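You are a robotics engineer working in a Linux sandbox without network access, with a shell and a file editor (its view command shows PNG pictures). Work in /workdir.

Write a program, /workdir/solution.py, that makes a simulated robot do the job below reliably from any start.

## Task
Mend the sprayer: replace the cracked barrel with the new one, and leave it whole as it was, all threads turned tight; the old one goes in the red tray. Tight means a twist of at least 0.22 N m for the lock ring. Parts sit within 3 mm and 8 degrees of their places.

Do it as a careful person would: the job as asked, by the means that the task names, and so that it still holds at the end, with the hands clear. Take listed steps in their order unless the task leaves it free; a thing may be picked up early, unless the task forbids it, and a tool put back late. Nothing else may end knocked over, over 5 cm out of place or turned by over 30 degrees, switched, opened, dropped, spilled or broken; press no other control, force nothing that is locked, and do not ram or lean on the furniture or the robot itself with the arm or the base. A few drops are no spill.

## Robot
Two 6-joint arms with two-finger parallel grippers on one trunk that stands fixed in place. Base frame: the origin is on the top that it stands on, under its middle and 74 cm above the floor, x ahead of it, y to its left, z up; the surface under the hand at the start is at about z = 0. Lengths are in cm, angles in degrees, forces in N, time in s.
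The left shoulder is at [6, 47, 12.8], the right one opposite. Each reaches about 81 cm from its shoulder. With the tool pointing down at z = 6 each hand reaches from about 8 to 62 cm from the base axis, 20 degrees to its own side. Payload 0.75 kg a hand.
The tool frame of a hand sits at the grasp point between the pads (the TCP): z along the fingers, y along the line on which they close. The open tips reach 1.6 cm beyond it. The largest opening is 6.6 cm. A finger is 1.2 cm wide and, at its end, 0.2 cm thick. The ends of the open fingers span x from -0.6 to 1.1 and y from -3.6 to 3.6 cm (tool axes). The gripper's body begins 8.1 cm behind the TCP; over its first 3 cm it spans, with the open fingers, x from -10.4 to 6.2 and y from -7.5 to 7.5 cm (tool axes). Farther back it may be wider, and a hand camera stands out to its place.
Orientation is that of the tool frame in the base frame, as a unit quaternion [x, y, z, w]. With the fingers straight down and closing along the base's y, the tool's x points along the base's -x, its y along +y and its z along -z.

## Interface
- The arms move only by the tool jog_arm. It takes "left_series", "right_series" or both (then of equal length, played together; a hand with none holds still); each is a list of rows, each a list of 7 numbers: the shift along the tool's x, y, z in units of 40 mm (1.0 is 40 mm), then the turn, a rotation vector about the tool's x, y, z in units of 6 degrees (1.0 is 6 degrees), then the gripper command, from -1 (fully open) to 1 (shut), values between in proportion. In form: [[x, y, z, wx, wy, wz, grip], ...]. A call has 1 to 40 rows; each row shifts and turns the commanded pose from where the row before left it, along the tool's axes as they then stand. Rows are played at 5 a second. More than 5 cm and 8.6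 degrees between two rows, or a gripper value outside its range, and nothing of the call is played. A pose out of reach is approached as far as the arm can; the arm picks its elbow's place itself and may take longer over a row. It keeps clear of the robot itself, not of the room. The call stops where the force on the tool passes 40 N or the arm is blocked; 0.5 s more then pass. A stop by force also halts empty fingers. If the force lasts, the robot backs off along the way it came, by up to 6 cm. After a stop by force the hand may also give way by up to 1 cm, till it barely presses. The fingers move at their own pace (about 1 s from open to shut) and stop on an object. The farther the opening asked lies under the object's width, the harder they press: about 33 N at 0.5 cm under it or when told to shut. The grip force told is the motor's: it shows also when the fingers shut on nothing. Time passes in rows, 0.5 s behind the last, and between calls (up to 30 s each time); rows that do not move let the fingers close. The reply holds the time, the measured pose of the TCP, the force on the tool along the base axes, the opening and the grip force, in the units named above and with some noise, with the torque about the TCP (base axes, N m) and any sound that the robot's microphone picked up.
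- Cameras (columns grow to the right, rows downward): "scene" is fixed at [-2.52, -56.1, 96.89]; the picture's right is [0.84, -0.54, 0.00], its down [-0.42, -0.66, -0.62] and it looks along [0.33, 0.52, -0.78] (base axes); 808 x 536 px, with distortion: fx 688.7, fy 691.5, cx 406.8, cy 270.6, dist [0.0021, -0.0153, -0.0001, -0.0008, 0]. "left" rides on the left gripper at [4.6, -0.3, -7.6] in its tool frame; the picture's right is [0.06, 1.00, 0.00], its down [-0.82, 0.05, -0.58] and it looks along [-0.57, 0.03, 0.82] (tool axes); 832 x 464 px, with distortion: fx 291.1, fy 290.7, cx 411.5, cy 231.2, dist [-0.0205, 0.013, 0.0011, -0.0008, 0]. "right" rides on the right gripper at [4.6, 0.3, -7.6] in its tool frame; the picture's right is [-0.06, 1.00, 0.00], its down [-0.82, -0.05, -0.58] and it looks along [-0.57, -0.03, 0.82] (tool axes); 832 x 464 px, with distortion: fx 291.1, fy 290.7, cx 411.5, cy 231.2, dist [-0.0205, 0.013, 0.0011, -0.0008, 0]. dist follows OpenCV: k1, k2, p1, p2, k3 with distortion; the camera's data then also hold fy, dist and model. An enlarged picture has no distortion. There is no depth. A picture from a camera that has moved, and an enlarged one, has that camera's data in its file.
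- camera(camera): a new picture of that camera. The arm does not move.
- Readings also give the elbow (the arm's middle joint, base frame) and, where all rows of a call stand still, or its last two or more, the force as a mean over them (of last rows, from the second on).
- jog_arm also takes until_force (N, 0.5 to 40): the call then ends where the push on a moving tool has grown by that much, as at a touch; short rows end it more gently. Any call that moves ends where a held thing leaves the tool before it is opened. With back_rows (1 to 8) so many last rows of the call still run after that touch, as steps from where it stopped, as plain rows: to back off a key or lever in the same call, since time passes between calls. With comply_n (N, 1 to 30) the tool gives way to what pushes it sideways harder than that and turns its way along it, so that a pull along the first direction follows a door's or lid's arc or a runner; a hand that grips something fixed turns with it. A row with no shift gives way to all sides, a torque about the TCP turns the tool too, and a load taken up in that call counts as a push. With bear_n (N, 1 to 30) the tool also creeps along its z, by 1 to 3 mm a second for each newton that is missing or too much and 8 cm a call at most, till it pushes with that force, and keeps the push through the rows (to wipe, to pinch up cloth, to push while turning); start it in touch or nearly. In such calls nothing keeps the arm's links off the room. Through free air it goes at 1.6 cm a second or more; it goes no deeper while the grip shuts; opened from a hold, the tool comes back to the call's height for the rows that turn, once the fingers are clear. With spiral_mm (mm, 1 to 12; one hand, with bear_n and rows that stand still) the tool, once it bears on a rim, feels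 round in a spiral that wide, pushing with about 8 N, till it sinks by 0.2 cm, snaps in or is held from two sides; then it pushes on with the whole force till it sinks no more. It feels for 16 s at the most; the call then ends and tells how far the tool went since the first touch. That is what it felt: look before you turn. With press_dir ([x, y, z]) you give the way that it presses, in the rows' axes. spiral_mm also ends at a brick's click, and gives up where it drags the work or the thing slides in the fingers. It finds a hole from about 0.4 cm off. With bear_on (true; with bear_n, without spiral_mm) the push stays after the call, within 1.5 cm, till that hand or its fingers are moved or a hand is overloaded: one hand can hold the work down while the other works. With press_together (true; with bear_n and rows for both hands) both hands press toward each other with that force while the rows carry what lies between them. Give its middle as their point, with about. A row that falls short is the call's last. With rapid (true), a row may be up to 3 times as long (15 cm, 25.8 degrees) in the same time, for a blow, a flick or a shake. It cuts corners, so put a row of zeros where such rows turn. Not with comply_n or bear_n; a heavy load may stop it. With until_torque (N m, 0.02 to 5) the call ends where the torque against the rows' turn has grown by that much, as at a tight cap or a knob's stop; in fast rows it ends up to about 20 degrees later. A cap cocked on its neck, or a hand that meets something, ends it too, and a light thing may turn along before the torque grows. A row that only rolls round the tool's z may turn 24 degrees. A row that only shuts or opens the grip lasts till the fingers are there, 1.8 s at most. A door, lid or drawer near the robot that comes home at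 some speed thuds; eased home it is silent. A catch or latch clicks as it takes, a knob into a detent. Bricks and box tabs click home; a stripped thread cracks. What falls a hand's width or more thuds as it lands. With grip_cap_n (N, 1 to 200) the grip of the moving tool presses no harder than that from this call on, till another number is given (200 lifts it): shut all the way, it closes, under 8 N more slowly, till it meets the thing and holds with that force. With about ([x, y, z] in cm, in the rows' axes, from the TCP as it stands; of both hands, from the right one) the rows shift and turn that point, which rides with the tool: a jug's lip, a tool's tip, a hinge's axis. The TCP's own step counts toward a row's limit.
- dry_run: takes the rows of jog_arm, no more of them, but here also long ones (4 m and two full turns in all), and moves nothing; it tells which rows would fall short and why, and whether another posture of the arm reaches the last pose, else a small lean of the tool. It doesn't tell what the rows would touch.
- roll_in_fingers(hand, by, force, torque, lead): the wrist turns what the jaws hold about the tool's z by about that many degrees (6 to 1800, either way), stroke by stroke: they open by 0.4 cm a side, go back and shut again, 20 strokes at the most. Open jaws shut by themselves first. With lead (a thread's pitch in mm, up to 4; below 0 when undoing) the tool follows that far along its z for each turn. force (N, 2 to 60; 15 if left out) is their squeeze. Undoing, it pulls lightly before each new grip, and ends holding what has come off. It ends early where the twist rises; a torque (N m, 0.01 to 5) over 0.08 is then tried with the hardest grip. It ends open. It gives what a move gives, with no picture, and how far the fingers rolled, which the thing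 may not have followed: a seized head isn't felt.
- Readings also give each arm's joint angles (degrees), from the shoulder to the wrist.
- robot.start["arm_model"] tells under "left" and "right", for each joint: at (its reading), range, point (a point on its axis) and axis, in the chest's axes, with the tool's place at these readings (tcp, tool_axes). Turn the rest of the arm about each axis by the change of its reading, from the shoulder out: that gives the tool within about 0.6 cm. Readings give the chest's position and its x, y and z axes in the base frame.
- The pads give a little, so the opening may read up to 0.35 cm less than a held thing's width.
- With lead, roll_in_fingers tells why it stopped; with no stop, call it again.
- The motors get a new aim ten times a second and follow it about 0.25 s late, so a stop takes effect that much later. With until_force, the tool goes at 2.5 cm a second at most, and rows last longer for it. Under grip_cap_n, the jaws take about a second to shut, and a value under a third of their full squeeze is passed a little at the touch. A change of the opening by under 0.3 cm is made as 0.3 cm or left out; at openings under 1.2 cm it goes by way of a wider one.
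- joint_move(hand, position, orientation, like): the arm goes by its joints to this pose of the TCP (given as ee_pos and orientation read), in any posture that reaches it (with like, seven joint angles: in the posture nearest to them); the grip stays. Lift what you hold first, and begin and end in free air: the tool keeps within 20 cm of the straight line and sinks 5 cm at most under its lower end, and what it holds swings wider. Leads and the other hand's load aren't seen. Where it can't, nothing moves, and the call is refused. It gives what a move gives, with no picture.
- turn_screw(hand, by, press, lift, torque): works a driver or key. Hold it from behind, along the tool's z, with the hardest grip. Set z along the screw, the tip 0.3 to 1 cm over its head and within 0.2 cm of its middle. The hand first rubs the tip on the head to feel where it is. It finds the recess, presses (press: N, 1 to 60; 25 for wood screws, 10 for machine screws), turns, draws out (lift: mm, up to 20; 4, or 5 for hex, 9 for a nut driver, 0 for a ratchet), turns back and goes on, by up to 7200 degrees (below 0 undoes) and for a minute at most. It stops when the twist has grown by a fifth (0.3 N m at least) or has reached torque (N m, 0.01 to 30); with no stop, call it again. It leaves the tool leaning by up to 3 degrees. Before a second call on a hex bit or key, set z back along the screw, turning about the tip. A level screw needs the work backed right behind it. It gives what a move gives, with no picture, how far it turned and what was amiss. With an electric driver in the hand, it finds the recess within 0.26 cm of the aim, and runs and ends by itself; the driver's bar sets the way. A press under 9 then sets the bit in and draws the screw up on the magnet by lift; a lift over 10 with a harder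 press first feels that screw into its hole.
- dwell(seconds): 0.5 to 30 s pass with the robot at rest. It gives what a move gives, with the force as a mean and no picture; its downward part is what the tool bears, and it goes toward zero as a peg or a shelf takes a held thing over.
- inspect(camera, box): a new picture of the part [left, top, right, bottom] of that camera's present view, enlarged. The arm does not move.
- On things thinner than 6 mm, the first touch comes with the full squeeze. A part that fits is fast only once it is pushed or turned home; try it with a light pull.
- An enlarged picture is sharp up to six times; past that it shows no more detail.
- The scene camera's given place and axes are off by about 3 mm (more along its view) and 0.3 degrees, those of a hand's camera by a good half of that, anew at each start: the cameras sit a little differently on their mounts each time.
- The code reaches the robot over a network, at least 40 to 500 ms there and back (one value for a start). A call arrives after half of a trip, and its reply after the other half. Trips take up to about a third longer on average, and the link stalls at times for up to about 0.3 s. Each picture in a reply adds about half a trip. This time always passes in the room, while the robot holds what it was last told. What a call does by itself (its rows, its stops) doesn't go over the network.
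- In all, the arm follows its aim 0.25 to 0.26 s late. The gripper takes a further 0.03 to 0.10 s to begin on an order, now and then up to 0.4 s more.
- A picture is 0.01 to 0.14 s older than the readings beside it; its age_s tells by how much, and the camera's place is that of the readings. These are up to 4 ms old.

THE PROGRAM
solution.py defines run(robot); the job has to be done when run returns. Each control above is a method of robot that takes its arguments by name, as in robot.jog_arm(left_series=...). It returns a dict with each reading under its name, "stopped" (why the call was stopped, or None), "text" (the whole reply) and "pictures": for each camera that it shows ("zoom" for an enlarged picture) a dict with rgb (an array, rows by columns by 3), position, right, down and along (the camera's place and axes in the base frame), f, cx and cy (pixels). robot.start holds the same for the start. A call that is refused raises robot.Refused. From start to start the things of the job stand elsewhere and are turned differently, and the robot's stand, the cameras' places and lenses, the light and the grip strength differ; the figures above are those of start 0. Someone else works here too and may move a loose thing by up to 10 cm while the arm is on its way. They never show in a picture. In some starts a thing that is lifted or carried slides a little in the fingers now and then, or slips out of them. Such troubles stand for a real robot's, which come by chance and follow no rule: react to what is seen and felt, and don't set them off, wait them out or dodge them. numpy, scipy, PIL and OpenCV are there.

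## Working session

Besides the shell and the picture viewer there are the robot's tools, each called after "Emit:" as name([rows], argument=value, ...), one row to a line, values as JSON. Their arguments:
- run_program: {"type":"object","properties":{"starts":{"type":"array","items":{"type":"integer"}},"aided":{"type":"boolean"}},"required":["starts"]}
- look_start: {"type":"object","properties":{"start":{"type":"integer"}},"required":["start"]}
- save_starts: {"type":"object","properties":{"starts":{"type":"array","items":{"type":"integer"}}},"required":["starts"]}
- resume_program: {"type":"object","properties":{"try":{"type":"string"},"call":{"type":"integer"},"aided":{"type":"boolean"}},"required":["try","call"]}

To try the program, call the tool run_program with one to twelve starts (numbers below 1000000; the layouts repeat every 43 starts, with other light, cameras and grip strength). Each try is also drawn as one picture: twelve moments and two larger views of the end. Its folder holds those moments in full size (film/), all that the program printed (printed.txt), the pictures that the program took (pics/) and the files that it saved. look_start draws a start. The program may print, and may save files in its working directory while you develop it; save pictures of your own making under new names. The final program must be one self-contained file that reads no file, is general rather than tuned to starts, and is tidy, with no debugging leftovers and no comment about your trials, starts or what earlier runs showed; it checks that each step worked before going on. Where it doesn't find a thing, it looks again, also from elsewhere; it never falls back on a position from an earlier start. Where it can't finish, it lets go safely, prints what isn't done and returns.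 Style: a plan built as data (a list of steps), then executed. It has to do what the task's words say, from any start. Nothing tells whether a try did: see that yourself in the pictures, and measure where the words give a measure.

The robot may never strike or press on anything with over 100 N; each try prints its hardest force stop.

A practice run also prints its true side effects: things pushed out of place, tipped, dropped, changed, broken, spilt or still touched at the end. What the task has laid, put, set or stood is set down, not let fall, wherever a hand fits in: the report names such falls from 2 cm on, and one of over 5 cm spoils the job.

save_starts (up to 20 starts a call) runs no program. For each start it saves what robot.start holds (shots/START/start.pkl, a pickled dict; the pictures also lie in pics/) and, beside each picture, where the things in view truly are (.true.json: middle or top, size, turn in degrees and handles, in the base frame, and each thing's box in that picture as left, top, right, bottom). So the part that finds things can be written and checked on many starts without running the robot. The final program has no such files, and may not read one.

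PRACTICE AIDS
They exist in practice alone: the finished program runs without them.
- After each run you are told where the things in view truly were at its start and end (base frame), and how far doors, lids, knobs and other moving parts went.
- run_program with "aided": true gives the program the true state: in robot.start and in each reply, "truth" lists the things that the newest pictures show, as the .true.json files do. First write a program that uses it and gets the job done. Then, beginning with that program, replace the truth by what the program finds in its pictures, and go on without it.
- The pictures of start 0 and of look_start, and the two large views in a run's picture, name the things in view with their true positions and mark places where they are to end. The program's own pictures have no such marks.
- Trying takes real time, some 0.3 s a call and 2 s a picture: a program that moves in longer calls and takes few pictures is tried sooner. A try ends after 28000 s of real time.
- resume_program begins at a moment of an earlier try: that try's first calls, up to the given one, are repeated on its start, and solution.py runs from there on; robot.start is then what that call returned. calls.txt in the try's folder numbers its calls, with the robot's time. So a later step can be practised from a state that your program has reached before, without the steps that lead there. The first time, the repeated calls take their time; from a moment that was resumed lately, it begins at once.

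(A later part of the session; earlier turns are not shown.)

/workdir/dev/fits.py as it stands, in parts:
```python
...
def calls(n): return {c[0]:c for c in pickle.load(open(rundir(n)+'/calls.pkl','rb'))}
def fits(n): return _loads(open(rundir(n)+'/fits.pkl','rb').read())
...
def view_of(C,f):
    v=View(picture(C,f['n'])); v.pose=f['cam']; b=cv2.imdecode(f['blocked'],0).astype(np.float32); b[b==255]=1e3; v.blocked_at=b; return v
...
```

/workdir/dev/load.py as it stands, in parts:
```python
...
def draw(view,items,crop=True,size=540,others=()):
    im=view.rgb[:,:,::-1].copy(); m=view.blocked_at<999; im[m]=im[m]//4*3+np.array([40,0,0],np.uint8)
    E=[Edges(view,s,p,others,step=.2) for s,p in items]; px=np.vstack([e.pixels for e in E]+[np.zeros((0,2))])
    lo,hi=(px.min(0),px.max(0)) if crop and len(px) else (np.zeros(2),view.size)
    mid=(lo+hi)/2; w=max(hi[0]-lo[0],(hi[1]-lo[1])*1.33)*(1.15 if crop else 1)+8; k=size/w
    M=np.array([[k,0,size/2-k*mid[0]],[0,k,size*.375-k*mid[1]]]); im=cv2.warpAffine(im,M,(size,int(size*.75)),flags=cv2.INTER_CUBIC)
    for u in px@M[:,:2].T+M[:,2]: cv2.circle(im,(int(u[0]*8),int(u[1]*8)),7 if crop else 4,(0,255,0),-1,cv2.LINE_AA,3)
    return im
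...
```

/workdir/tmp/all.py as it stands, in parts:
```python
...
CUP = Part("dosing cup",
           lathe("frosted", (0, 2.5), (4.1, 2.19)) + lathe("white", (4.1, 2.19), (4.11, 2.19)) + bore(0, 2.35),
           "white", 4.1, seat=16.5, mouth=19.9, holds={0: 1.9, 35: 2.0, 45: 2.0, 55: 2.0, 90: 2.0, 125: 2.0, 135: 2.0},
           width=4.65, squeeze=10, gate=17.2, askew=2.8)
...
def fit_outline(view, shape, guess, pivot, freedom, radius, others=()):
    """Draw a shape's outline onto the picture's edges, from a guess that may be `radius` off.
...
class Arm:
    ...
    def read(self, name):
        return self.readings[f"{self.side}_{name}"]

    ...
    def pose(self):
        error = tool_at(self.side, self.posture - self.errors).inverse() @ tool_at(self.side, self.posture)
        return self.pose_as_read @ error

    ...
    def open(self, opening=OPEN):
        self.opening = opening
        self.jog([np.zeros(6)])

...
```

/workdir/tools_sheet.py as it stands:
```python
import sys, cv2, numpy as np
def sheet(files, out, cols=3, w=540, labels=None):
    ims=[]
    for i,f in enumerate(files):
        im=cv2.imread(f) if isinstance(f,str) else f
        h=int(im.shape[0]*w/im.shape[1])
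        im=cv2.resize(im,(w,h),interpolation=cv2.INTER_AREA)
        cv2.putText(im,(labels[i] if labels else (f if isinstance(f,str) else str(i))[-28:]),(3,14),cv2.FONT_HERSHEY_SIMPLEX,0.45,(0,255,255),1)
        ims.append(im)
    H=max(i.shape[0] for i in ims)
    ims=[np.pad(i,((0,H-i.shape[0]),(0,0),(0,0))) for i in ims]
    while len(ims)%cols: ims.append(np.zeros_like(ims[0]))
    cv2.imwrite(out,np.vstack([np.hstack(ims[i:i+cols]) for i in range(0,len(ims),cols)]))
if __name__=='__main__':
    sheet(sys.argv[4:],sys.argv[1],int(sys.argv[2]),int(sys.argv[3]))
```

```bash
cd /workdir; cut -c1-220 runs/041_start178/trace.txt | head -220
```

```text
311  536.8  install dosing cup
311  536.8   look_for dosing cup
311  536.8  put_sprayer_back
312  536.8   locate red tray m0.81 q0.93 s0.48 [29.   14.84 -0.55] y75.1 t2.0 TRUE [28.5, 15.5, 1.2] y-103 t0
312  536.8   let_go_of_sprayer
312  536.8   find sprayer [R]
313  538.6    travel R <[ 19.76 -16.06  27.  ] y-114 t180.0> off [-0.19 -0.24  0.37] 0.7 q [66. -4. 86. -0. 97.  0.]
314  538.6    locate sprayer m0.77 q0.77 s1.00 [24.61 -5.19  7.94] y-87.6 t0.5 TRUE [24.5, -5.1, 7.9] y-87 t0
314  538.6    errors R [ 0.19  0.07  0.09 -2.12  0.31  1.27]
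314  538.6  find sprayer [R]
315  541.1   travel R <[ 19.8  -15.99  27.  ] y-114 t180.0> off [0.07 0.03 0.12] 0.2 q [66. -3. 86.  0. 98. -0.]
316  541.1   locate sprayer m0.80 q0.80 s1.00 [24.65 -5.21  7.99] y-87.6 t0.6 TRUE [24.5, -5.1, 7.9] y-87 t0
316  541.1   errors R [ 0.18  0.08  0.12 -2.05  0.16  1.25]
316  541.1  spot dosing cup None q0.41 h15.90 t9; q0.45 h16.70 t3; q0.37 h18.43 t2; q0.32 h19.15 t3; q0.27 h19.38 t5; TRUE [31.3, -0.6, 2.3] y53 t95
316  541.1  PRINT slide the sprayer back and see that it is whole: the dosing cup has come off
316  541.1  recover
317  543.1   open L [] None [29.08 47.3  32.57] w6.60 F[3.2 0.8 0.9] tw-0.00 q6 1.1
318  544.1   open R [] None [ 19.93 -15.8   27.08] w6.60 F[-4.  -6.8 -6.8] tw-0.03 q6 -0.4
318  544.1   find sprayer
319  547.0    travel R <[ 29. -47.  33.] y180 t180.0> off [ 0.3  -0.09 -0.36] 1.0 q [ -1. -21.  92.   1. 109.  -1.]
320  550.4    travel L <[20.59  6.33 27.  ] y110 t180.0> off [-0.12  0.05 -0.37] 1.6 q [-71.  17.  60.   1. 104.   0.]
321  550.4    locate sprayer m0.93 q0.94 s1.00 [23.21 -5.86  7.88] y-86.8 t0.6 TRUE [24.5, -5.1, 7.9] y-87 t0
321  550.4    errors L [ 0.38 -0.4  -0.11 -4.98  1.47  0.95]
321  550.4  install dosing cup
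321  550.4   look_for dosing cup
321  550.4    hold_sprayer
322  554.4     travel L <[29. 47. 33.] y180 t180.0> off [ 0.26 -0.03 -0.52] 1.4 q [  1. -21.  93.  -1. 108.   1.]
323  554.4     work place <[14.  7.  0.] y-87 t0.0> back 54.5 54.5
323  554.4     take_handle aside 15 pitch 15 r 1.8
324  559.8      travel R <[ 25.73 -21.3   11.17] y-72 t105.0> off [ 0.22 -0.25  0.26] 1.0 q [  15.    8.  138.   79.   78. -146.]
325  559.8      locate sprayer m0.73 q0.75 s0.76 [24.72 -5.23  7.67] y-87.9 t1.8 TRUE [24.5, -5.1, 7.9] y-87 t0
325  559.8      errors R [ 0.19  0.15 -0.02 -1.82  0.56  1.4 ]
326  559.8      locate sprayer m0.73 q0.73 s0.76 [24.73 -5.13  7.94] y-87.9 t1.6 TRUE [24.5, -5.1, 7.9] y-87 t0
326  559.8      errors R [ 0.19  0.29 -0.1  -1.68  0.73  1.34]
328  565.2      settle R 1 calls off [0.08 0.04 0.  ] 0.4
329  566.8      shut R [200] None [ 25.24 -13.84   9.46] w1.40 F[-4.7 -4.3  2.2] tw0.02 q6 -147.8
329  566.8     slide <[14.  7.  0.] y-87 t0.0>
334  577.0     travel L <[11.7  18.73 27.  ] y101 t180.0> off [-0.05  0.16  0.02] 0.6 q [-79. -13.  96.   1.  97.  -1.]
334  577.0     stand_afresh
335  578.6      open R [5.00] None [14.68 -1.95  9.61] w4.99 F[-0.8 -0.1  1.4] tw-0.01 q6 -151.6
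336  578.6      locate sprayer m0.91 q0.93 s1.00 [12.6   5.95  7.92] y-84.9 t0.3 TRUE [13.8, 6.6, 7.9] y-85 t0
336  578.6      errors L [ 0.38 -0.4  -0.09 -5.01  1.39  0.94]
337  580.5      shut R [200] None [14.68 -1.95  9.61] w1.40 F[-0.2 -0.2 -0.4] tw-0.06 q6 -151.6
338  582.1    travel L <[12.63  5.87 24.62] y110 t180.0> off [ 0.17 -0.03 -0.3 ] 0.6 q [-81.  12.  71.   0.  97. -11.]
339  582.1    locate sprayer m0.85 q0.85 s0.92 [12.26  5.82  7.87] y-85.3 t0.2 TRUE [13.8, 6.6, 7.9] y-85 t0
339  582.1    spot dosing cup None q0.48 h15.89 t1; q0.37 h16.56 t7; q0.32 h17.58 t6; q0.40 h18.95 t3; q0.47 h19.28 t3; TRUE [31.3, -0.6, 2.3] y53 t95
339  582.1    find dosing cup
340  582.1      hunt dosing cup q0.77 s1.00 <[ 55.16 -21.78   0.  ] y0 t0.9> 2.0s
340  582.1     locate dosing cup m0.77 q0.77 s1.00 [ 55.33 -21.81   2.02] y0.1 t3.3 TRUE [31.3, -0.6, 2.3] y53 t95
341  588.5     travel L <[36.69  4.2  21.  ] y126 t180.0> off [-0.09 -0.08 -0.02] 0.4 q [-54.  41.  30.  -0. 109.  -0.]
342  588.5     locate dosing cup m0.81 q0.90 s1.00 [ 56.92 -28.04   2.85] y0.2 t9.3 TRUE [31.3, -0.6, 2.3] y53 t95
342  588.5   bring dosing cup
342  588.5    take_for dosing cup <bound method Handling.parking of <<run_path>.Job object at 0x7f2314902120>>
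342  588.5     let_go_of_sprayer
343  591.2      open R [5.00] None [14.68 -1.95  9.61] w4.99 F[ 0.  -0.8 -0.8] tw-0.08 q6 -151.6
344  593.4     TROUBLE the dosing cup is out of the hands' reach
344  593.4  PRINT slide the sprayer back and see that it is whole: the dosing cup is out of the hands' reach
344  593.4  recover
345  594.2   open L [] None [36.64  4.08 20.97] w6.60 F[-9.2 13.4 -6.9] tw0.02 q6 -0.2
346  595.6     NOTE jog_arm ['left hand out of reach, approached as far as the arm can: row 3 (row 3: the arm is stretched; short by 0.8 cm and 0.0 degrees)']
347  596.6   open R [] None [16.06 -8.41 10.82] w6.57 F[ 2.9  4.9 -6.1] tw-0.05 q6 -148.9
348  598.4   find sprayer
349  603.2    travel R <[ 29. -47.  33.] y180 t180.0> off [-0.15 -0.35 -0.54] 1.7 q [ -2. -21.  93.   1. 110.  -2.]
350  605.8    travel L <[10.44 17.82 27.  ] y99 t180.0> off [-0.05  0.15  0.14] 0.8 q [-82. -12.  95.   1.  97.  -0.]
351  605.8    locate sprayer m0.94 q0.94 s1.00 [12.55  5.94  7.86] y-84.9 t0.3 TRUE [13.8, 6.6, 7.9] y-85 t0
351  605.8    errors L [ 0.38 -0.41 -0.09 -5.02  1.31  0.94]
351  605.8  install dosing cup
351  605.8   look_for dosing cup
351  605.8    find dosing cup
352  609.6     travel L <[29. 47. 33.] y180 t180.0> off [ 0.04  0.26 -0.61] 1.4 q [  1. -21.  93.  -1. 109.   1.]
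353  612.0     travel R <[ 45.67 -32.22  21.  ] y-160 t180.0> off [-0.19 -0.52  0.09] 0.6 q [20. 12. 78. -0. 90.  0.]
354  612.0      hunt dosing cup q0.86 s0.47 <[ 53.75 -19.33   0.34] y-0 t2.1> 1.0s
354  612.0     locate dosing cup m0.00 q0.00 s0.00 [0.   0.   2.05] y0.0 t0.0 TRUE [31.3, -0.6, 2.3] y53 t95
355  615.8     travel R <[ 48.5  -36.58  21.  ] y-135 t180.0> off [0.15 0.2  0.14] 0.3 q [ 14.  16.  72.   0.  92. -31.]
356  615.8      hunt dosing cup q0.76 s1.00 <[ 52.28 -25.48   2.41] y93 t93.7> 1.3s
356  615.8     locate dosing cup m0.00 q0.00 s0.00 [0.   0.   2.05] y0.0 t0.0 TRUE [31.3, -0.6, 2.3] y53 t95
357  622.2     travel R <[ 46.48 -22.11  21.  ] y150 t180.0> off [0.15 0.18 0.36] 0.7 q [32. 24. 59.  0. 97. 61.]
358  622.2      hunt dosing cup q0.65 s1.00 <[ 50.   -24.6    1.74] y2 t85.7> 1.3s
358  622.2     locate dosing cup m0.00 q0.00 s0.00 [0.   0.   2.05] y0.0 t0.0 TRUE [31.3, -0.6, 2.3] y53 t95
359  622.2      hunt dosing cup q0.87 s1.00 <[30.87 -0.54  4.12] y-180 t177.7> 2.1s
359  622.2     locate dosing cup m0.69 q0.90 s1.00 [30.84 -0.37  2.27] y-179.9 t174.9 TRUE [31.3, -0.6, 2.3] y53 t95
360  630.7     travel R <[ 29. -47.  33.] y180 t180.0> off [ 0.25  0.23 -0.35] 0.4 q [  1. -21.  92.  -0. 109.   1.]
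361  633.9     travel L <[25.27 10.26 21.  ] y118 t180.0> off [ 0.14  0.34 -0.24] 1.3 q [-62.  11.  80.   1.  90.  -0.]
362  633.9      hunt dosing cup q0.96 s1.00 <[30.9  -3.71  2.54] y-66 t95.4> 1.5s
362  633.9     locate dosing cup m0.76 q0.97 s1.00 [30.08 -1.81  2.42] y-66.5 t96.4 TRUE [31.3, -0.6, 2.3] y53 t95
362  633.9   bring dosing cup
362  633.9    take_for dosing cup <bound method Handling.parking of <<run_path>.Job object at 0x7f2314902120>>
362  633.9     pick_up L dosing cup <[30.89 -3.68  2.65] y-67 t96.4> <[-0.8  -0.    1.85] y117 t90.0>
363  641.7      travel L <[29.81 -1.19 10.2 ] y113 t173.6> off [ 0.15 -0.05  0.04] 0.5 q [-64.  35.  63.   0.  76.   3.]
364  641.7      locate dosing cup m0.89 q0.90 s1.00 [29.72 -1.83  2.49] y-66.6 t95.4 TRUE [31.3, -0.6, 2.3] y53 t95
366  644.8      settle L 1 calls off [-0.02  0.05 -0.12] 0.4
367  644.8      locate dosing cup m0.92 q0.94 s1.00 [29.72 -1.78  2.5 ] y-66.3 t95.2 TRUE [31.3, -0.6, 2.3] y53 t95
369  647.6      settle L 1 calls off [-0.05 -0.01  0.04] 0.1
370  649.8      shut L [10] None [29.67 -1.82  2.96] w4.50 F[-4.6  8.6  1.5] tw0.03 q6 2.4
371  651.8    park L
372  656.8     travel L <[25.9  28.83  7.21] y60 t180.0> off [ 0.04 -0.38  0.74] 1.5 q [-42.  -9. 130.  -1.  58.  78.]
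373  656.8     hold q0.91 s0.91 /1 foot [-2.09 -0.12  0.56] axis [57.3   0.06  0.29] mid [25.82 28.46  7.38] TRUE [26.7, 29.5, 7.3] y-18 t92 h 7.43
373  656.8     set_down L <[24.98 27.22  2.41] y60 t90.0>
374  658.8      settle L 1 calls off [ 0.09 -0.04  0.06] 0.2
376  663.5      bear L [3.00 3.50] 0.89 [26.32 29.02  3.  ] w4.50 F[0.2 0.4 6.7] tw0.07 q6 77.6
377  666.7      bear L [3.00 2.76] 0.08 [26.33 29.05  2.91] w4.46 F[ 2.2 -0.6  9.2] tw0.05 q6 77.5
378  667.9      open L [6.60] None [26.23 29.    2.77] w6.57 F[ 0.  -0.4  2.2] tw0.03 q6 78.0
380  670.1      locate dosing cup m0.91 q0.92 s1.00 [26.28 29.18  2.46] y-120.8 t93.9 TRUE [27.1, 30.2, 2.3] y-9 t95
380  670.1    take_for dosing cup <bound method Handling.parking of <<run_path>.Job object at 0x7f2314902120>>
380  670.1     pick_up L dosing cup <[25.24 27.43  2.6 ] y-121 t93.9> <[-0.58 -0.    2.57] y0 t145.0>
381  676.1      travel L <[29.64 34.81  6.62] y59 t121.1> off [ 0.45 -0.36  0.87] 1.9 q [  4.  14. 125. -46.  86. 149.]
382  676.1       hunt dosing cup q0.00 s0.00 <[0. 0. 0.] y0 t0.0> 0.1s
382  676.1      locate dosing cup m0.52 q0.61 s1.00 [25.58 28.12  3.03] y58.3 t88.7 TRUE [27.1, 30.2, 2.3] y-9 t95
383  676.1      locate dosing cup m0.68 q0.71 s1.00 [25.68 28.36  2.73] y57.1 t79.8 TRUE [27.1, 30.2, 2.3] y-9 t95
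385  681.4      settle L 1 calls off [-0.06  0.04 -0.04] 0.7
386  681.4      locate dosing cup m0.65 q0.70 s1.00 [25.13 27.43  2.73] y57.8 t77.5 TRUE [27.1, 30.2, 2.3] y-9 t95
387  681.4      locate dosing cup m0.67 q0.71 s1.00 [25.2  27.56  2.72] y57.0 t76.3 TRUE [27.1, 30.2, 2.3] y-9 t95
389  685.9      settle L 1 calls off [0.03 0.06 0.06] 0.2
390  687.9      shut L [10] None [25.35 27.84  3.37] w4.74 F[-1.5  0.8  4.7] tw-0.03 q6 137.5
391  689.6    park L
392  694.0     travel L <[32.5  28.71  6.57] y150 t145.0> off [0.15 0.02 0.66] 1.1 q [-33.  23.  96.  -2.  95.  -3.]
393  694.0     hold q0.62 s0.81 /10 foot [-1.56 -0.16  2.98] axis [ 35.31   0.12 -45.13] mid [32.12 28.85  5.93] TRUE [32.2, 30.5, 8.7] y-18 t18 h 3.90
393  694.0     set_down L <[32. 29.  0.] y150 t0.0>
394  696.0      settle L 1 calls off [ 0.16 -0.01  0.01] 0.4
396  701.2      bear L [3.00 3.50] 2.17 [32.78 28.92  2.12] w4.74 F[ 2.  -1.3  3.1] tw0.02 q6 -3.0
397  703.4      bear L [3.00 1.69] 0.58 [32.84 28.97  1.54] w4.71 F[ 2.  -1.1  9.1] tw0.05 q6 -3.2
398  705.2      bear L [3.00 1.21] 0.00 [32.83 28.97  1.54] w4.71 F[ 0.8 -1.9  6.8] tw0.02 q6 -3.2
398  705.2      TROUBLE the dosing cup didn't come to rest
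398  705.2  PRINT slide the sprayer back and see that it is whole: the dosing cup didn't come to rest
398  705.2  recover
400  707.1   park L
401  711.2    travel L <[28.17 29.6   7.31] y-120 t142.0> off [ 0.21 -0.11  0.49] 0.9 q [-13.   0. 129. -40.  68. -51.]
402  711.2    hold q0.63 s0.81 /10 foot [-1.77 -0.1   3.31] axis [ 34.54   0.66 -45.71] mid [28.16 28.92  6.16] TRUE [28.4, 29.2, 9.4] y72 t14 h 4.12
402  711.2    set_down L <[28. 29.  0.] y-120 t0.0>
403  713.4     settle L 1 calls off [0.02 0.02 0.05] 0.3
405  718.2     bear L [3.00 3.50] 1.89 [28.34 29.58  2.75] w4.74 F[1.7 0.  5.1] tw-0.02 q6 -46.0
406  720.5     bear L [3.00 1.92] 1.02 [28.36 29.68  1.74] w4.74 F[2.3 0.1 5.1] tw-0.03 q6 -44.3
407  722.3     bear L [3.00 1.20] 0.26 [28.34 29.68  1.47] w4.71 F[-0.8  0.6  5.8] tw-0.11 q6 -43.7
407  722.3     TROUBLE the dosing cup didn't come to rest
407  722.3  PRINT slide the sprayer back and see that it is whole: the dosing cup didn't come to rest
407  722.3  recover
409  724.3   park L
410  728.1    travel L <[28.53 30.76  7.71] y150 t142.9> off [0.16 0.1  0.61] 1.1 q [-34.  16. 105.  -2.  95.  -5.]
411  728.1    hold q0.62 s0.81 /10 foot [-1.59 -0.18  3.16] axis [ 34.33   1.33 -45.86] mid [28.13 31.07  6.88] TRUE [28.2, 32.5, 9.8] y-17 t16 h 4.84
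411  728.1    set_down L <[28. 31.  0.] y150 t0.0>
412  730.4     settle L 1 calls off [-0.04  0.01  0.01] 0.2
414  735.2     bear L [3.00 3.50] 1.81 [28.7  30.71  2.6 ] w4.71 F[ 1.5 -2.1  4.7] tw0.03 q6 -4.4
415  737.6     bear L [3.00 1.99] 0.98 [28.67 30.8   1.62] w4.71 F[ 1.4 -2.   4.5] tw0.06 q6 -4.4
416  739.4     bear L [3.00 1.20] 0.09 [28.68 30.79  1.53] w4.71 F[ 0.6 -1.8  9.2] tw-0.09 q6 -4.2
416  739.4     TROUBLE the dosing cup didn't come to rest
416  739.4  PRINT slide the sprayer back and see that it is whole: the dosing cup didn't come to rest
416  739.4  recover
418  741.3   park L
419  745.3    travel L <[26.22 29.58  7.49] y-119 t143.2> off [ 0.25 -0.17  0.34] 1.1 q [-15.  -3. 132. -39.  67. -54.]
420  745.3    hold q0.63 s0.82 /10 foot [-1.91 -0.09  3.39] axis [ 34.7    1.39 -45.58] mid [26.24 28.94  6.01] TRUE [26.5, 29.1, 9.4] y72 t15 h 3.97
420  745.3    set_down L <[26. 29.  0.] y-120 t0.0>
421  747.5     settle L 1 calls off [-0.05  0.    0.16] 0.2
423  752.3     bear L [3.00 3.50] 1.78 [26.38 29.53  3.23] w4.71 F[1.3 0.4 5.4] tw0.00 q6 -47.1
424  754.9     bear L [3.00 2.01] 1.08 [26.54 29.61  2.14] w4.71 F[ 1.4 -0.1  5.1] tw-0.03 q6 -45.4
425  756.7     bear L [3.00 1.20] 0.52 [26.47 29.67  1.62] w4.71 F[0.9 0.1 4.9] tw0.03 q6 -44.4
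425  756.7     TROUBLE the dosing cup didn't come to rest
425  756.7  PRINT slide the sprayer back and see that it is whole: the dosing cup didn't come to rest
425  756.7  give_up
425  756.7   recover
427  758.6    park L
428  761.0     travel L <[26.   29.54  7.86] y-89 t142.7> off [0.35 0.05 0.35] 1.2 q [-15. -15. 144. -49.  52. -72.]
429  761.0     hold q0.63 s0.80 /10 foot [-1.64 -0.08  3.03] axis [ 35.11   0.67 -45.27] mid [26.39 29.05  6.85] TRUE [27.1, 29.1, 9.7] y102 t15 h 4.81
429  761.0     set_down L <[26. 29.  0.] y-90 t0.0>
430  763.2      settle L 1 calls off [ 0.05 -0.03  0.04] 0.6
432  768.0      bear L [3.00 3.50] 1.70 [26.12 29.62  2.68] w4.71 F[1.4 0.1 4.9] tw-0.02 q6 -55.5
433  770.6      bear L [3.00 2.08] 0.93 [26.24 29.66  1.76] w4.71 F[2.1 0.  5. ] tw-0.05 q6 -52.1
434  772.4      bear L [3.00 1.31] 0.28 [26.26 29.67  1.48] w4.71 F[ 3.6 -0.9  1.3] tw-0.07 q6 -50.4
434  772.4      TROUBLE the dosing cup didn't come to rest
434  772.4   PRINT while letting go: the dosing cup didn't come to rest
434  772.4   let_go_of_sprayer
435  776.8   travel L <[29. 47. 33.] y180 t180.0> off [ 0.23 -0.22 -0.8 ] 2.1 q [ -1. -20.  92.  -0. 110.  -1.]
435  776.8  PRINT not done: slide the sprayer back and see that it is whole; see that the cracked barrel is still in the tray; take the hands clear
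435  776.8  END real 240 s cpu 41 s
```

```bash
cd /workdir/dev; ls; sed -n 1,40p r31.py
```

```text
__pycache__
build.py
cam.py
cl.py
ds.py
ds2.py
dsl.py
e1.py
e2.py
e3.py
e4.py
e5.py
ed.py
exp_back.py
exp_slide.py
fits.py
kin.py
leaf.py
lib0.py
load.py
mock.py
r1.py
r10.py
r11.py
r12.py
r13.py
r14.py
r15.py
r16.py
r17.py
r18.py
r19.py
r2.py
r20.py
r21.py
r22.py
r23.py
r24.py
r25.py
r26.py
r27.py
r28.py
r29.py
r3.py
r30.py
r31.py
r32.py
r33.py
r34.py
r35.py
r36.py
r37.py
r38.py
r4.py
r41.py
r5.py
r6.py
r7.py
r8.py
r9.py
show.py
st.py
t1.py
t10.py
t11.py
t12.py
t13.py
t14.py
t2.py
t20.py
t21.py
t22.py
t23.py
t24.py
t3.py
t4.py
t5.py
t6.py
t7.py
t8.py
t9.py
tail.py
tune.py
x20.py
x22.py
x26.py
x28.py
x29.py
x34.py
from load import *
d='/workdir/runs/032_start%s/pics/'%sys.argv[1]; lo,hi=int(sys.argv[2]),int(sys.argv[3])
st=start(0); cams={h:tool(st,h).inverse()@View(st['pictures'][h]).pose for h in('left','right')}
ims=[];labels=[]
for f in sorted(glob.glob(d+'*.json')):
    n=int(f.split('/')[-1][:3]); h=f.split('_')[-1][:-5]
    if not lo<=n<=hi or h not in ('left','right','scene'): continue
    j=json.load(open(f))
    if h!='scene':
        P=Pose(j['position'],Rotation.from_matrix(np.array([j['right'],j['down'],j['along']]).T).as_matrix())@cams[h].inverse()
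        print(n,h,P.p,'tilt %.1f'%P.tilt,posture_for(h,P))
    if len(sys.argv)<5 or str(n) in sys.argv[4:]: ims.append(cv2.imread(f[:-4]+'png')); labels.append(str(n))
sheet(ims,'/workdir/tmp/a.png',4,416,labels)
```

```bash
cd /workdir/dev; cat fits.py; cat show.py | head -40; grep -n "^def " load.py
```

```text
"""fits.py RUN [call numbers...] [-full] -> tmp/a.png overlays of the fits"""
from load import *
RESUME=None;UPTO=None
exec(open('/workdir/dev/tail.py').read()); fit_outline=_fo; Bench.hunt=_hunt
def rundir(n):
    n=str(n).split('.'); return glob.glob('/workdir/runs/%03d_start%s'%(int(n[0]),n[1] if n[1:] else '*'))[0]
def calls(n): return {c[0]:c for c in pickle.load(open(rundir(n)+'/calls.pkl','rb'))}
def fits(n): return _loads(open(rundir(n)+'/fits.pkl','rb').read())
def picture(C,k):
    p=dict(list(C[k][3]['pictures'].values())[0]); p['rgb']=cv2.imdecode(p['rgb'],1); return p
def view_of(C,f):
    v=View(picture(C,f['n'])); v.pose=f['cam']; b=cv2.imdecode(f['blocked'],0).astype(np.float32); b[b==255]=1e3; v.blocked_at=b; return v
if __name__=='__main__':
    n=sys.argv[1]; ks=[int(a) for a in sys.argv[2:] if a[0]!='-']; C=calls(n); ims=[];labels=[]
    full='-full' in sys.argv; W=660 if full or '-big' in sys.argv else 400
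    for f in fits(n):
        if ks and f['n'] not in ks: continue
        ims.append(draw(view_of(C,f),[(f['shape'],f['fit'].pose)],crop=not full,size=W,others=f['others'])); labels.append('%d q%.2f s%.2f'%(f['n'],f['fit'].quality,f['fit'].share))
    sheet(ims,'/workdir/tmp/a.png',min(len(ims),3 if W>400 else 5),W,labels); print(len(ims))
import sys,pickle,glob; sys.path.insert(0,'/workdir')
from tools_sheet import sheet
d=sorted(glob.glob('/workdir/runs/*'))[-1] if sys.argv[1]=='last' else glob.glob('/workdir/runs/'+sys.argv[1]+'*')[0]
L=pickle.load(open(d+'/log.pkl','rb'))
cols,w=int(sys.argv[2]),int(sys.argv[3])
idx=[int(a) for a in sys.argv[4:]] or range(len(L))
sheet([L[i]['pic']['rgb'][:,:,::-1].copy() for i in idx],'/workdir/tmp/a.png',cols,w,[f"{i} {L[i]['cam']} {L[i]['tag']}" for i in idx])
3:def source(upto='z'):
9:def log(n): return pickle.load(open(glob.glob(f'/workdir/runs/{n:03d}_*')[0]+'/log.pkl','rb'))
10:def start(s): return pickle.load(open(f'/workdir/shots/{s}/start.pkl','rb'))
11:def truths(s):
16:def draw(view,items,crop=True,size=540,others=()):
24:def truth(e,name):
27:def qof(st,h): return np.delete(st[h+'_joint angles'],2)*MIRRORS[h]
28:def tool(st,h): return Pose(st[h+'_ee_pos'],Rotation.from_quat(st[h+'_orientation']).as_matrix())
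29:def draw2(view,shape,pose,size=540,others=()):
40:def wrap(a): return (a+180.)%360.-180.
```

```bash
cd /workdir/dev; python3 - <<'E'
exec(open('fits.py').read().split("if __name__")[0])
C=calls(41); F=fits(41); ims=[];labels=[]
for n in (340,342,380,382,386,393):
    f=max((f for f in F if f['n']==n and f['shape'] is not None and len(f['shape'])<8),key=lambda f:f['fit'].merit)
    ims.append(draw(view_of(C,f),[(f['shape'],f['fit'].pose)],crop=False,size=660,others=f['others'])); labels.append('%d q%.2f'%(n,f['fit'].quality))
sheet(ims,'/workdir/tmp/a.png',2,800,labels)
E
```

```text
(no output)
```

View /workdir/tmp/a.png

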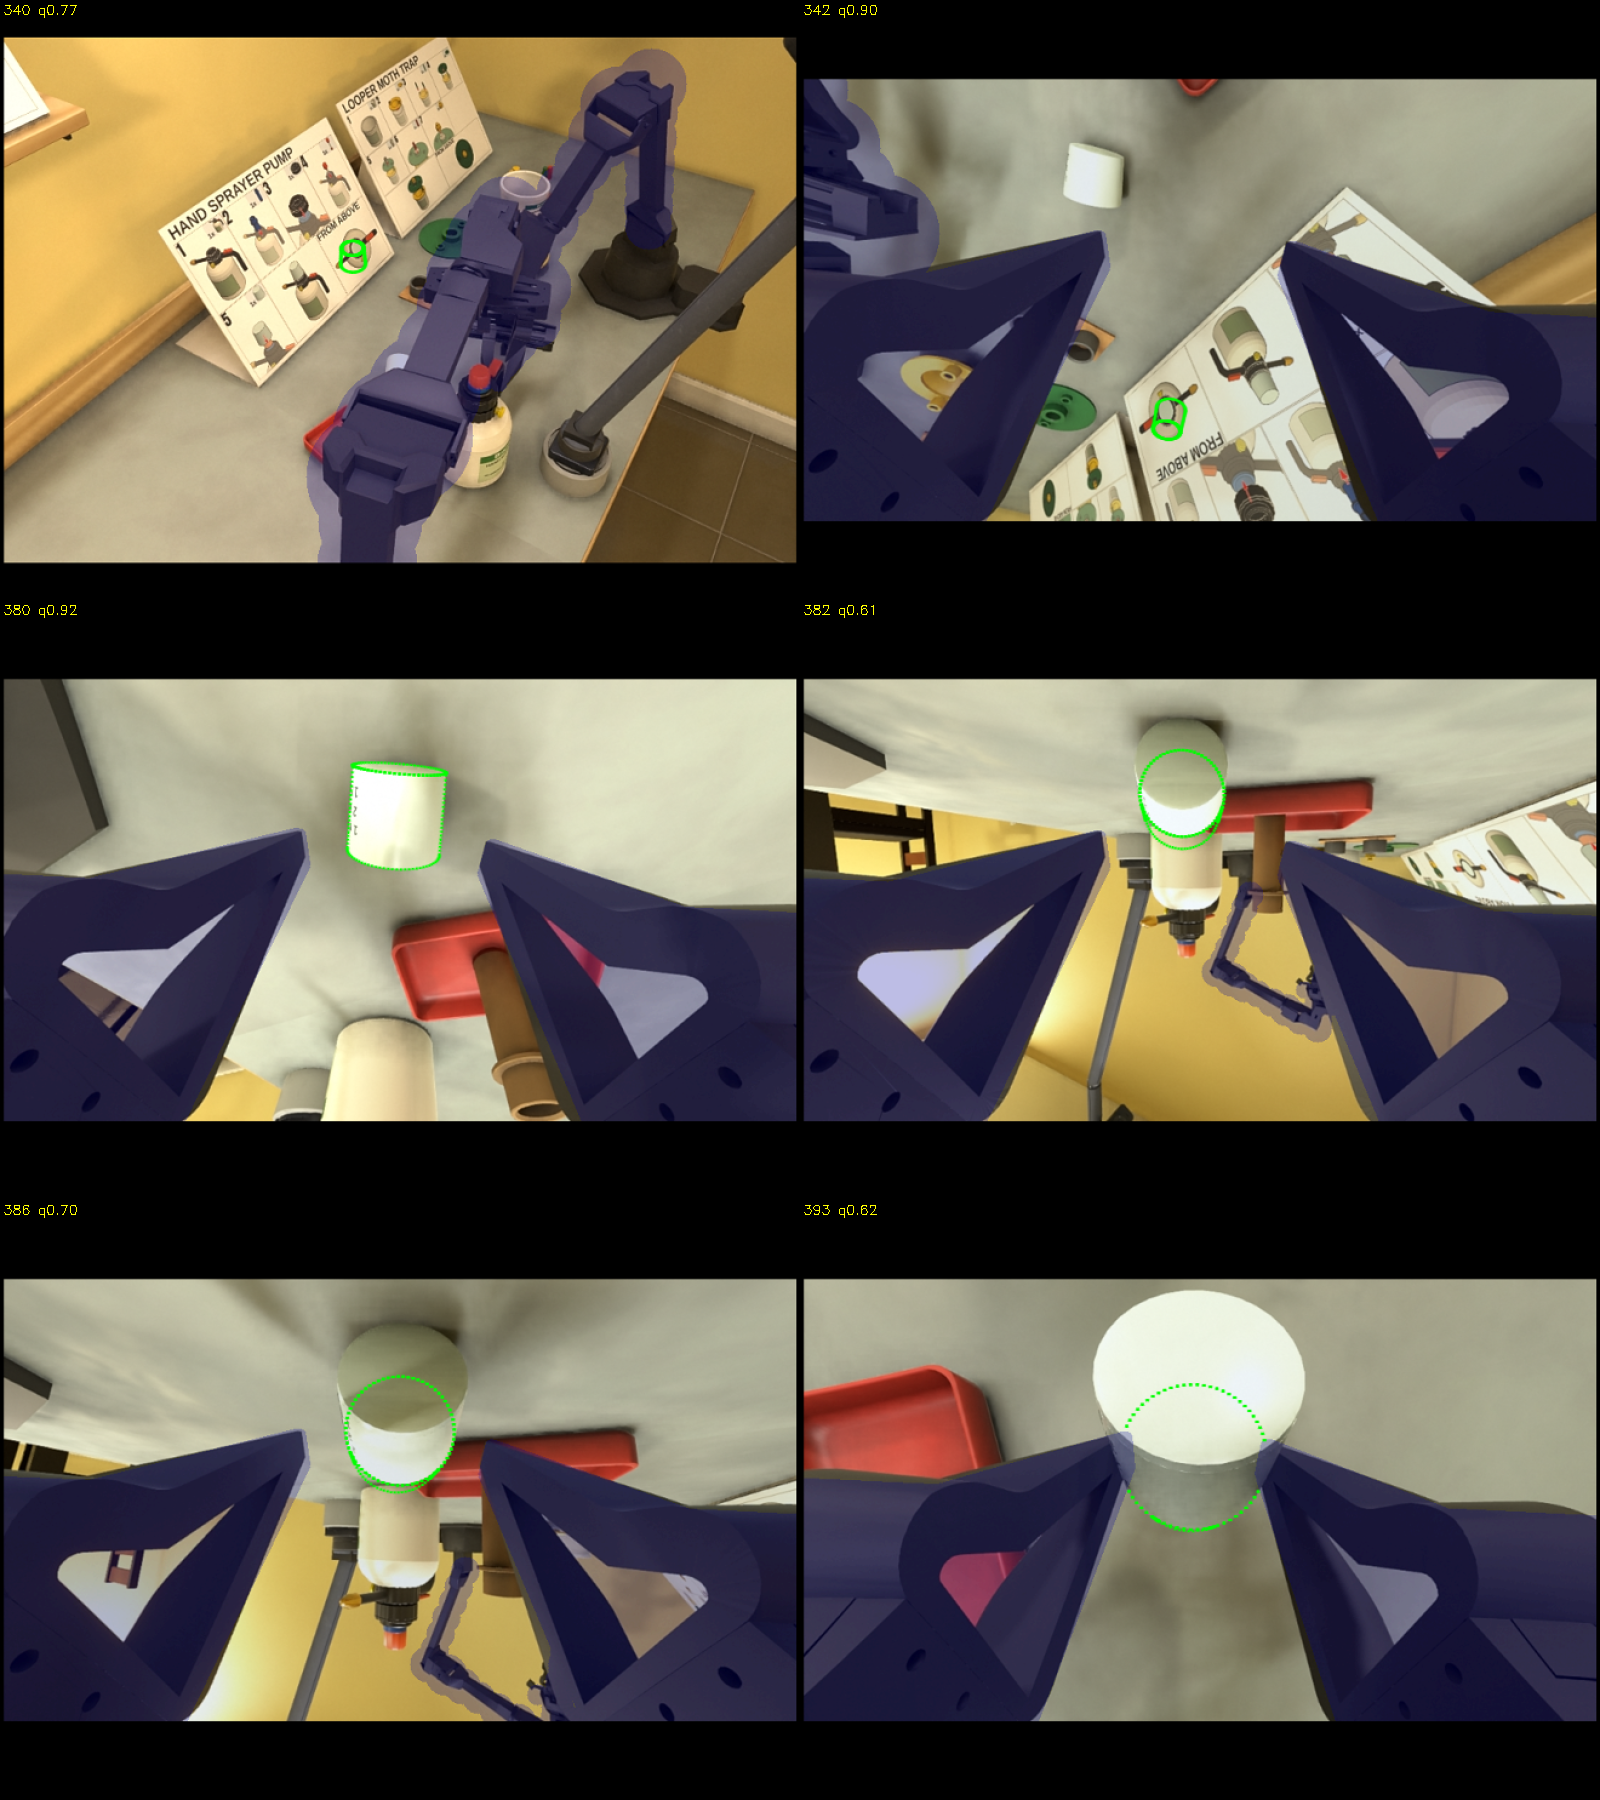

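```bash
cd /workdir/dev; cat > r42.py <<'E'
exec(open('fits.py').read().split("if __name__")[0])
C=calls(41); F=fits(41); ims=[];labels=[]
good=max((f for f in F if f['n']==380),key=lambda f:f['fit'].merit)['fit'].pose
for n in (382,383,386):
    f=[f for f in F if f['n']==n][0]; v=view_of(C,f)
    for name,g in (('380',good),):
        for rad,free in ((0.1,(3,.6,2.2,6)),(0.5,(3,.6,2.2,6)),(1,(3,.6,2.2,6)),(1,(1,.3,2,6)),(3,(3,.6,2.2,6))):
            r=fit_outline(v,CUP.shape,g,g(CUP.middle),free,rad,f['others'])
            print(n,rad,free,'q%.2f'%r.quality,r.pose(CUP.middle),'t%.0f'%r.pose.tilt)
            if n!=383 and rad in(0.1,1) and free[0]==3: ims.append(draw(v,[(CUP.shape,r.pose)],crop=True,size=400,others=f['others'])); labels.append('%d %.1f q%.2f'%(n,rad,r.quality))
print(good(CUP.middle))
sheet(ims,'/workdir/tmp/a.png',4,400,labels)
E
python3 r42.py
```

```text
382 0.1 (3, 0.6, 2.2, 6) q0.73 [26.23 29.24  2.21] t95
382 0.5 (3, 0.6, 2.2, 6) q0.73 [26.23 29.24  2.21] t95
382 1 (3, 0.6, 2.2, 6) q0.72 [26.23 29.24  2.21] t95
382 1 (1, 0.3, 2, 6) q0.74 [26.23 29.24  2.21] t95
382 3 (3, 0.6, 2.2, 6) q0.57 [25.64 28.16  3.13] t91
383 0.1 (3, 0.6, 2.2, 6) q0.76 [26.24 29.23  2.22] t95
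383 0.5 (3, 0.6, 2.2, 6) q0.77 [26.24 29.23  2.22] t95
383 1 (3, 0.6, 2.2, 6) q0.76 [26.24 29.24  2.22] t95
383 1 (1, 0.3, 2, 6) q0.77 [26.24 29.24  2.23] t95
383 3 (3, 0.6, 2.2, 6) q0.55 [25.64 28.23  3.12] t91
386 0.1 (3, 0.6, 2.2, 6) q0.90 [26.27 29.23  2.29] t95
386 0.5 (3, 0.6, 2.2, 6) q0.90 [26.26 29.23  2.29] t95
386 1 (3, 0.6, 2.2, 6) q0.90 [26.27 29.23  2.29] t95
386 1 (1, 0.3, 2, 6) q0.90 [26.26 29.23  2.29] t95
386 3 (3, 0.6, 2.2, 6) q0.90 [26.27 29.23  2.29] t95
[26.28 29.18  2.46]
```

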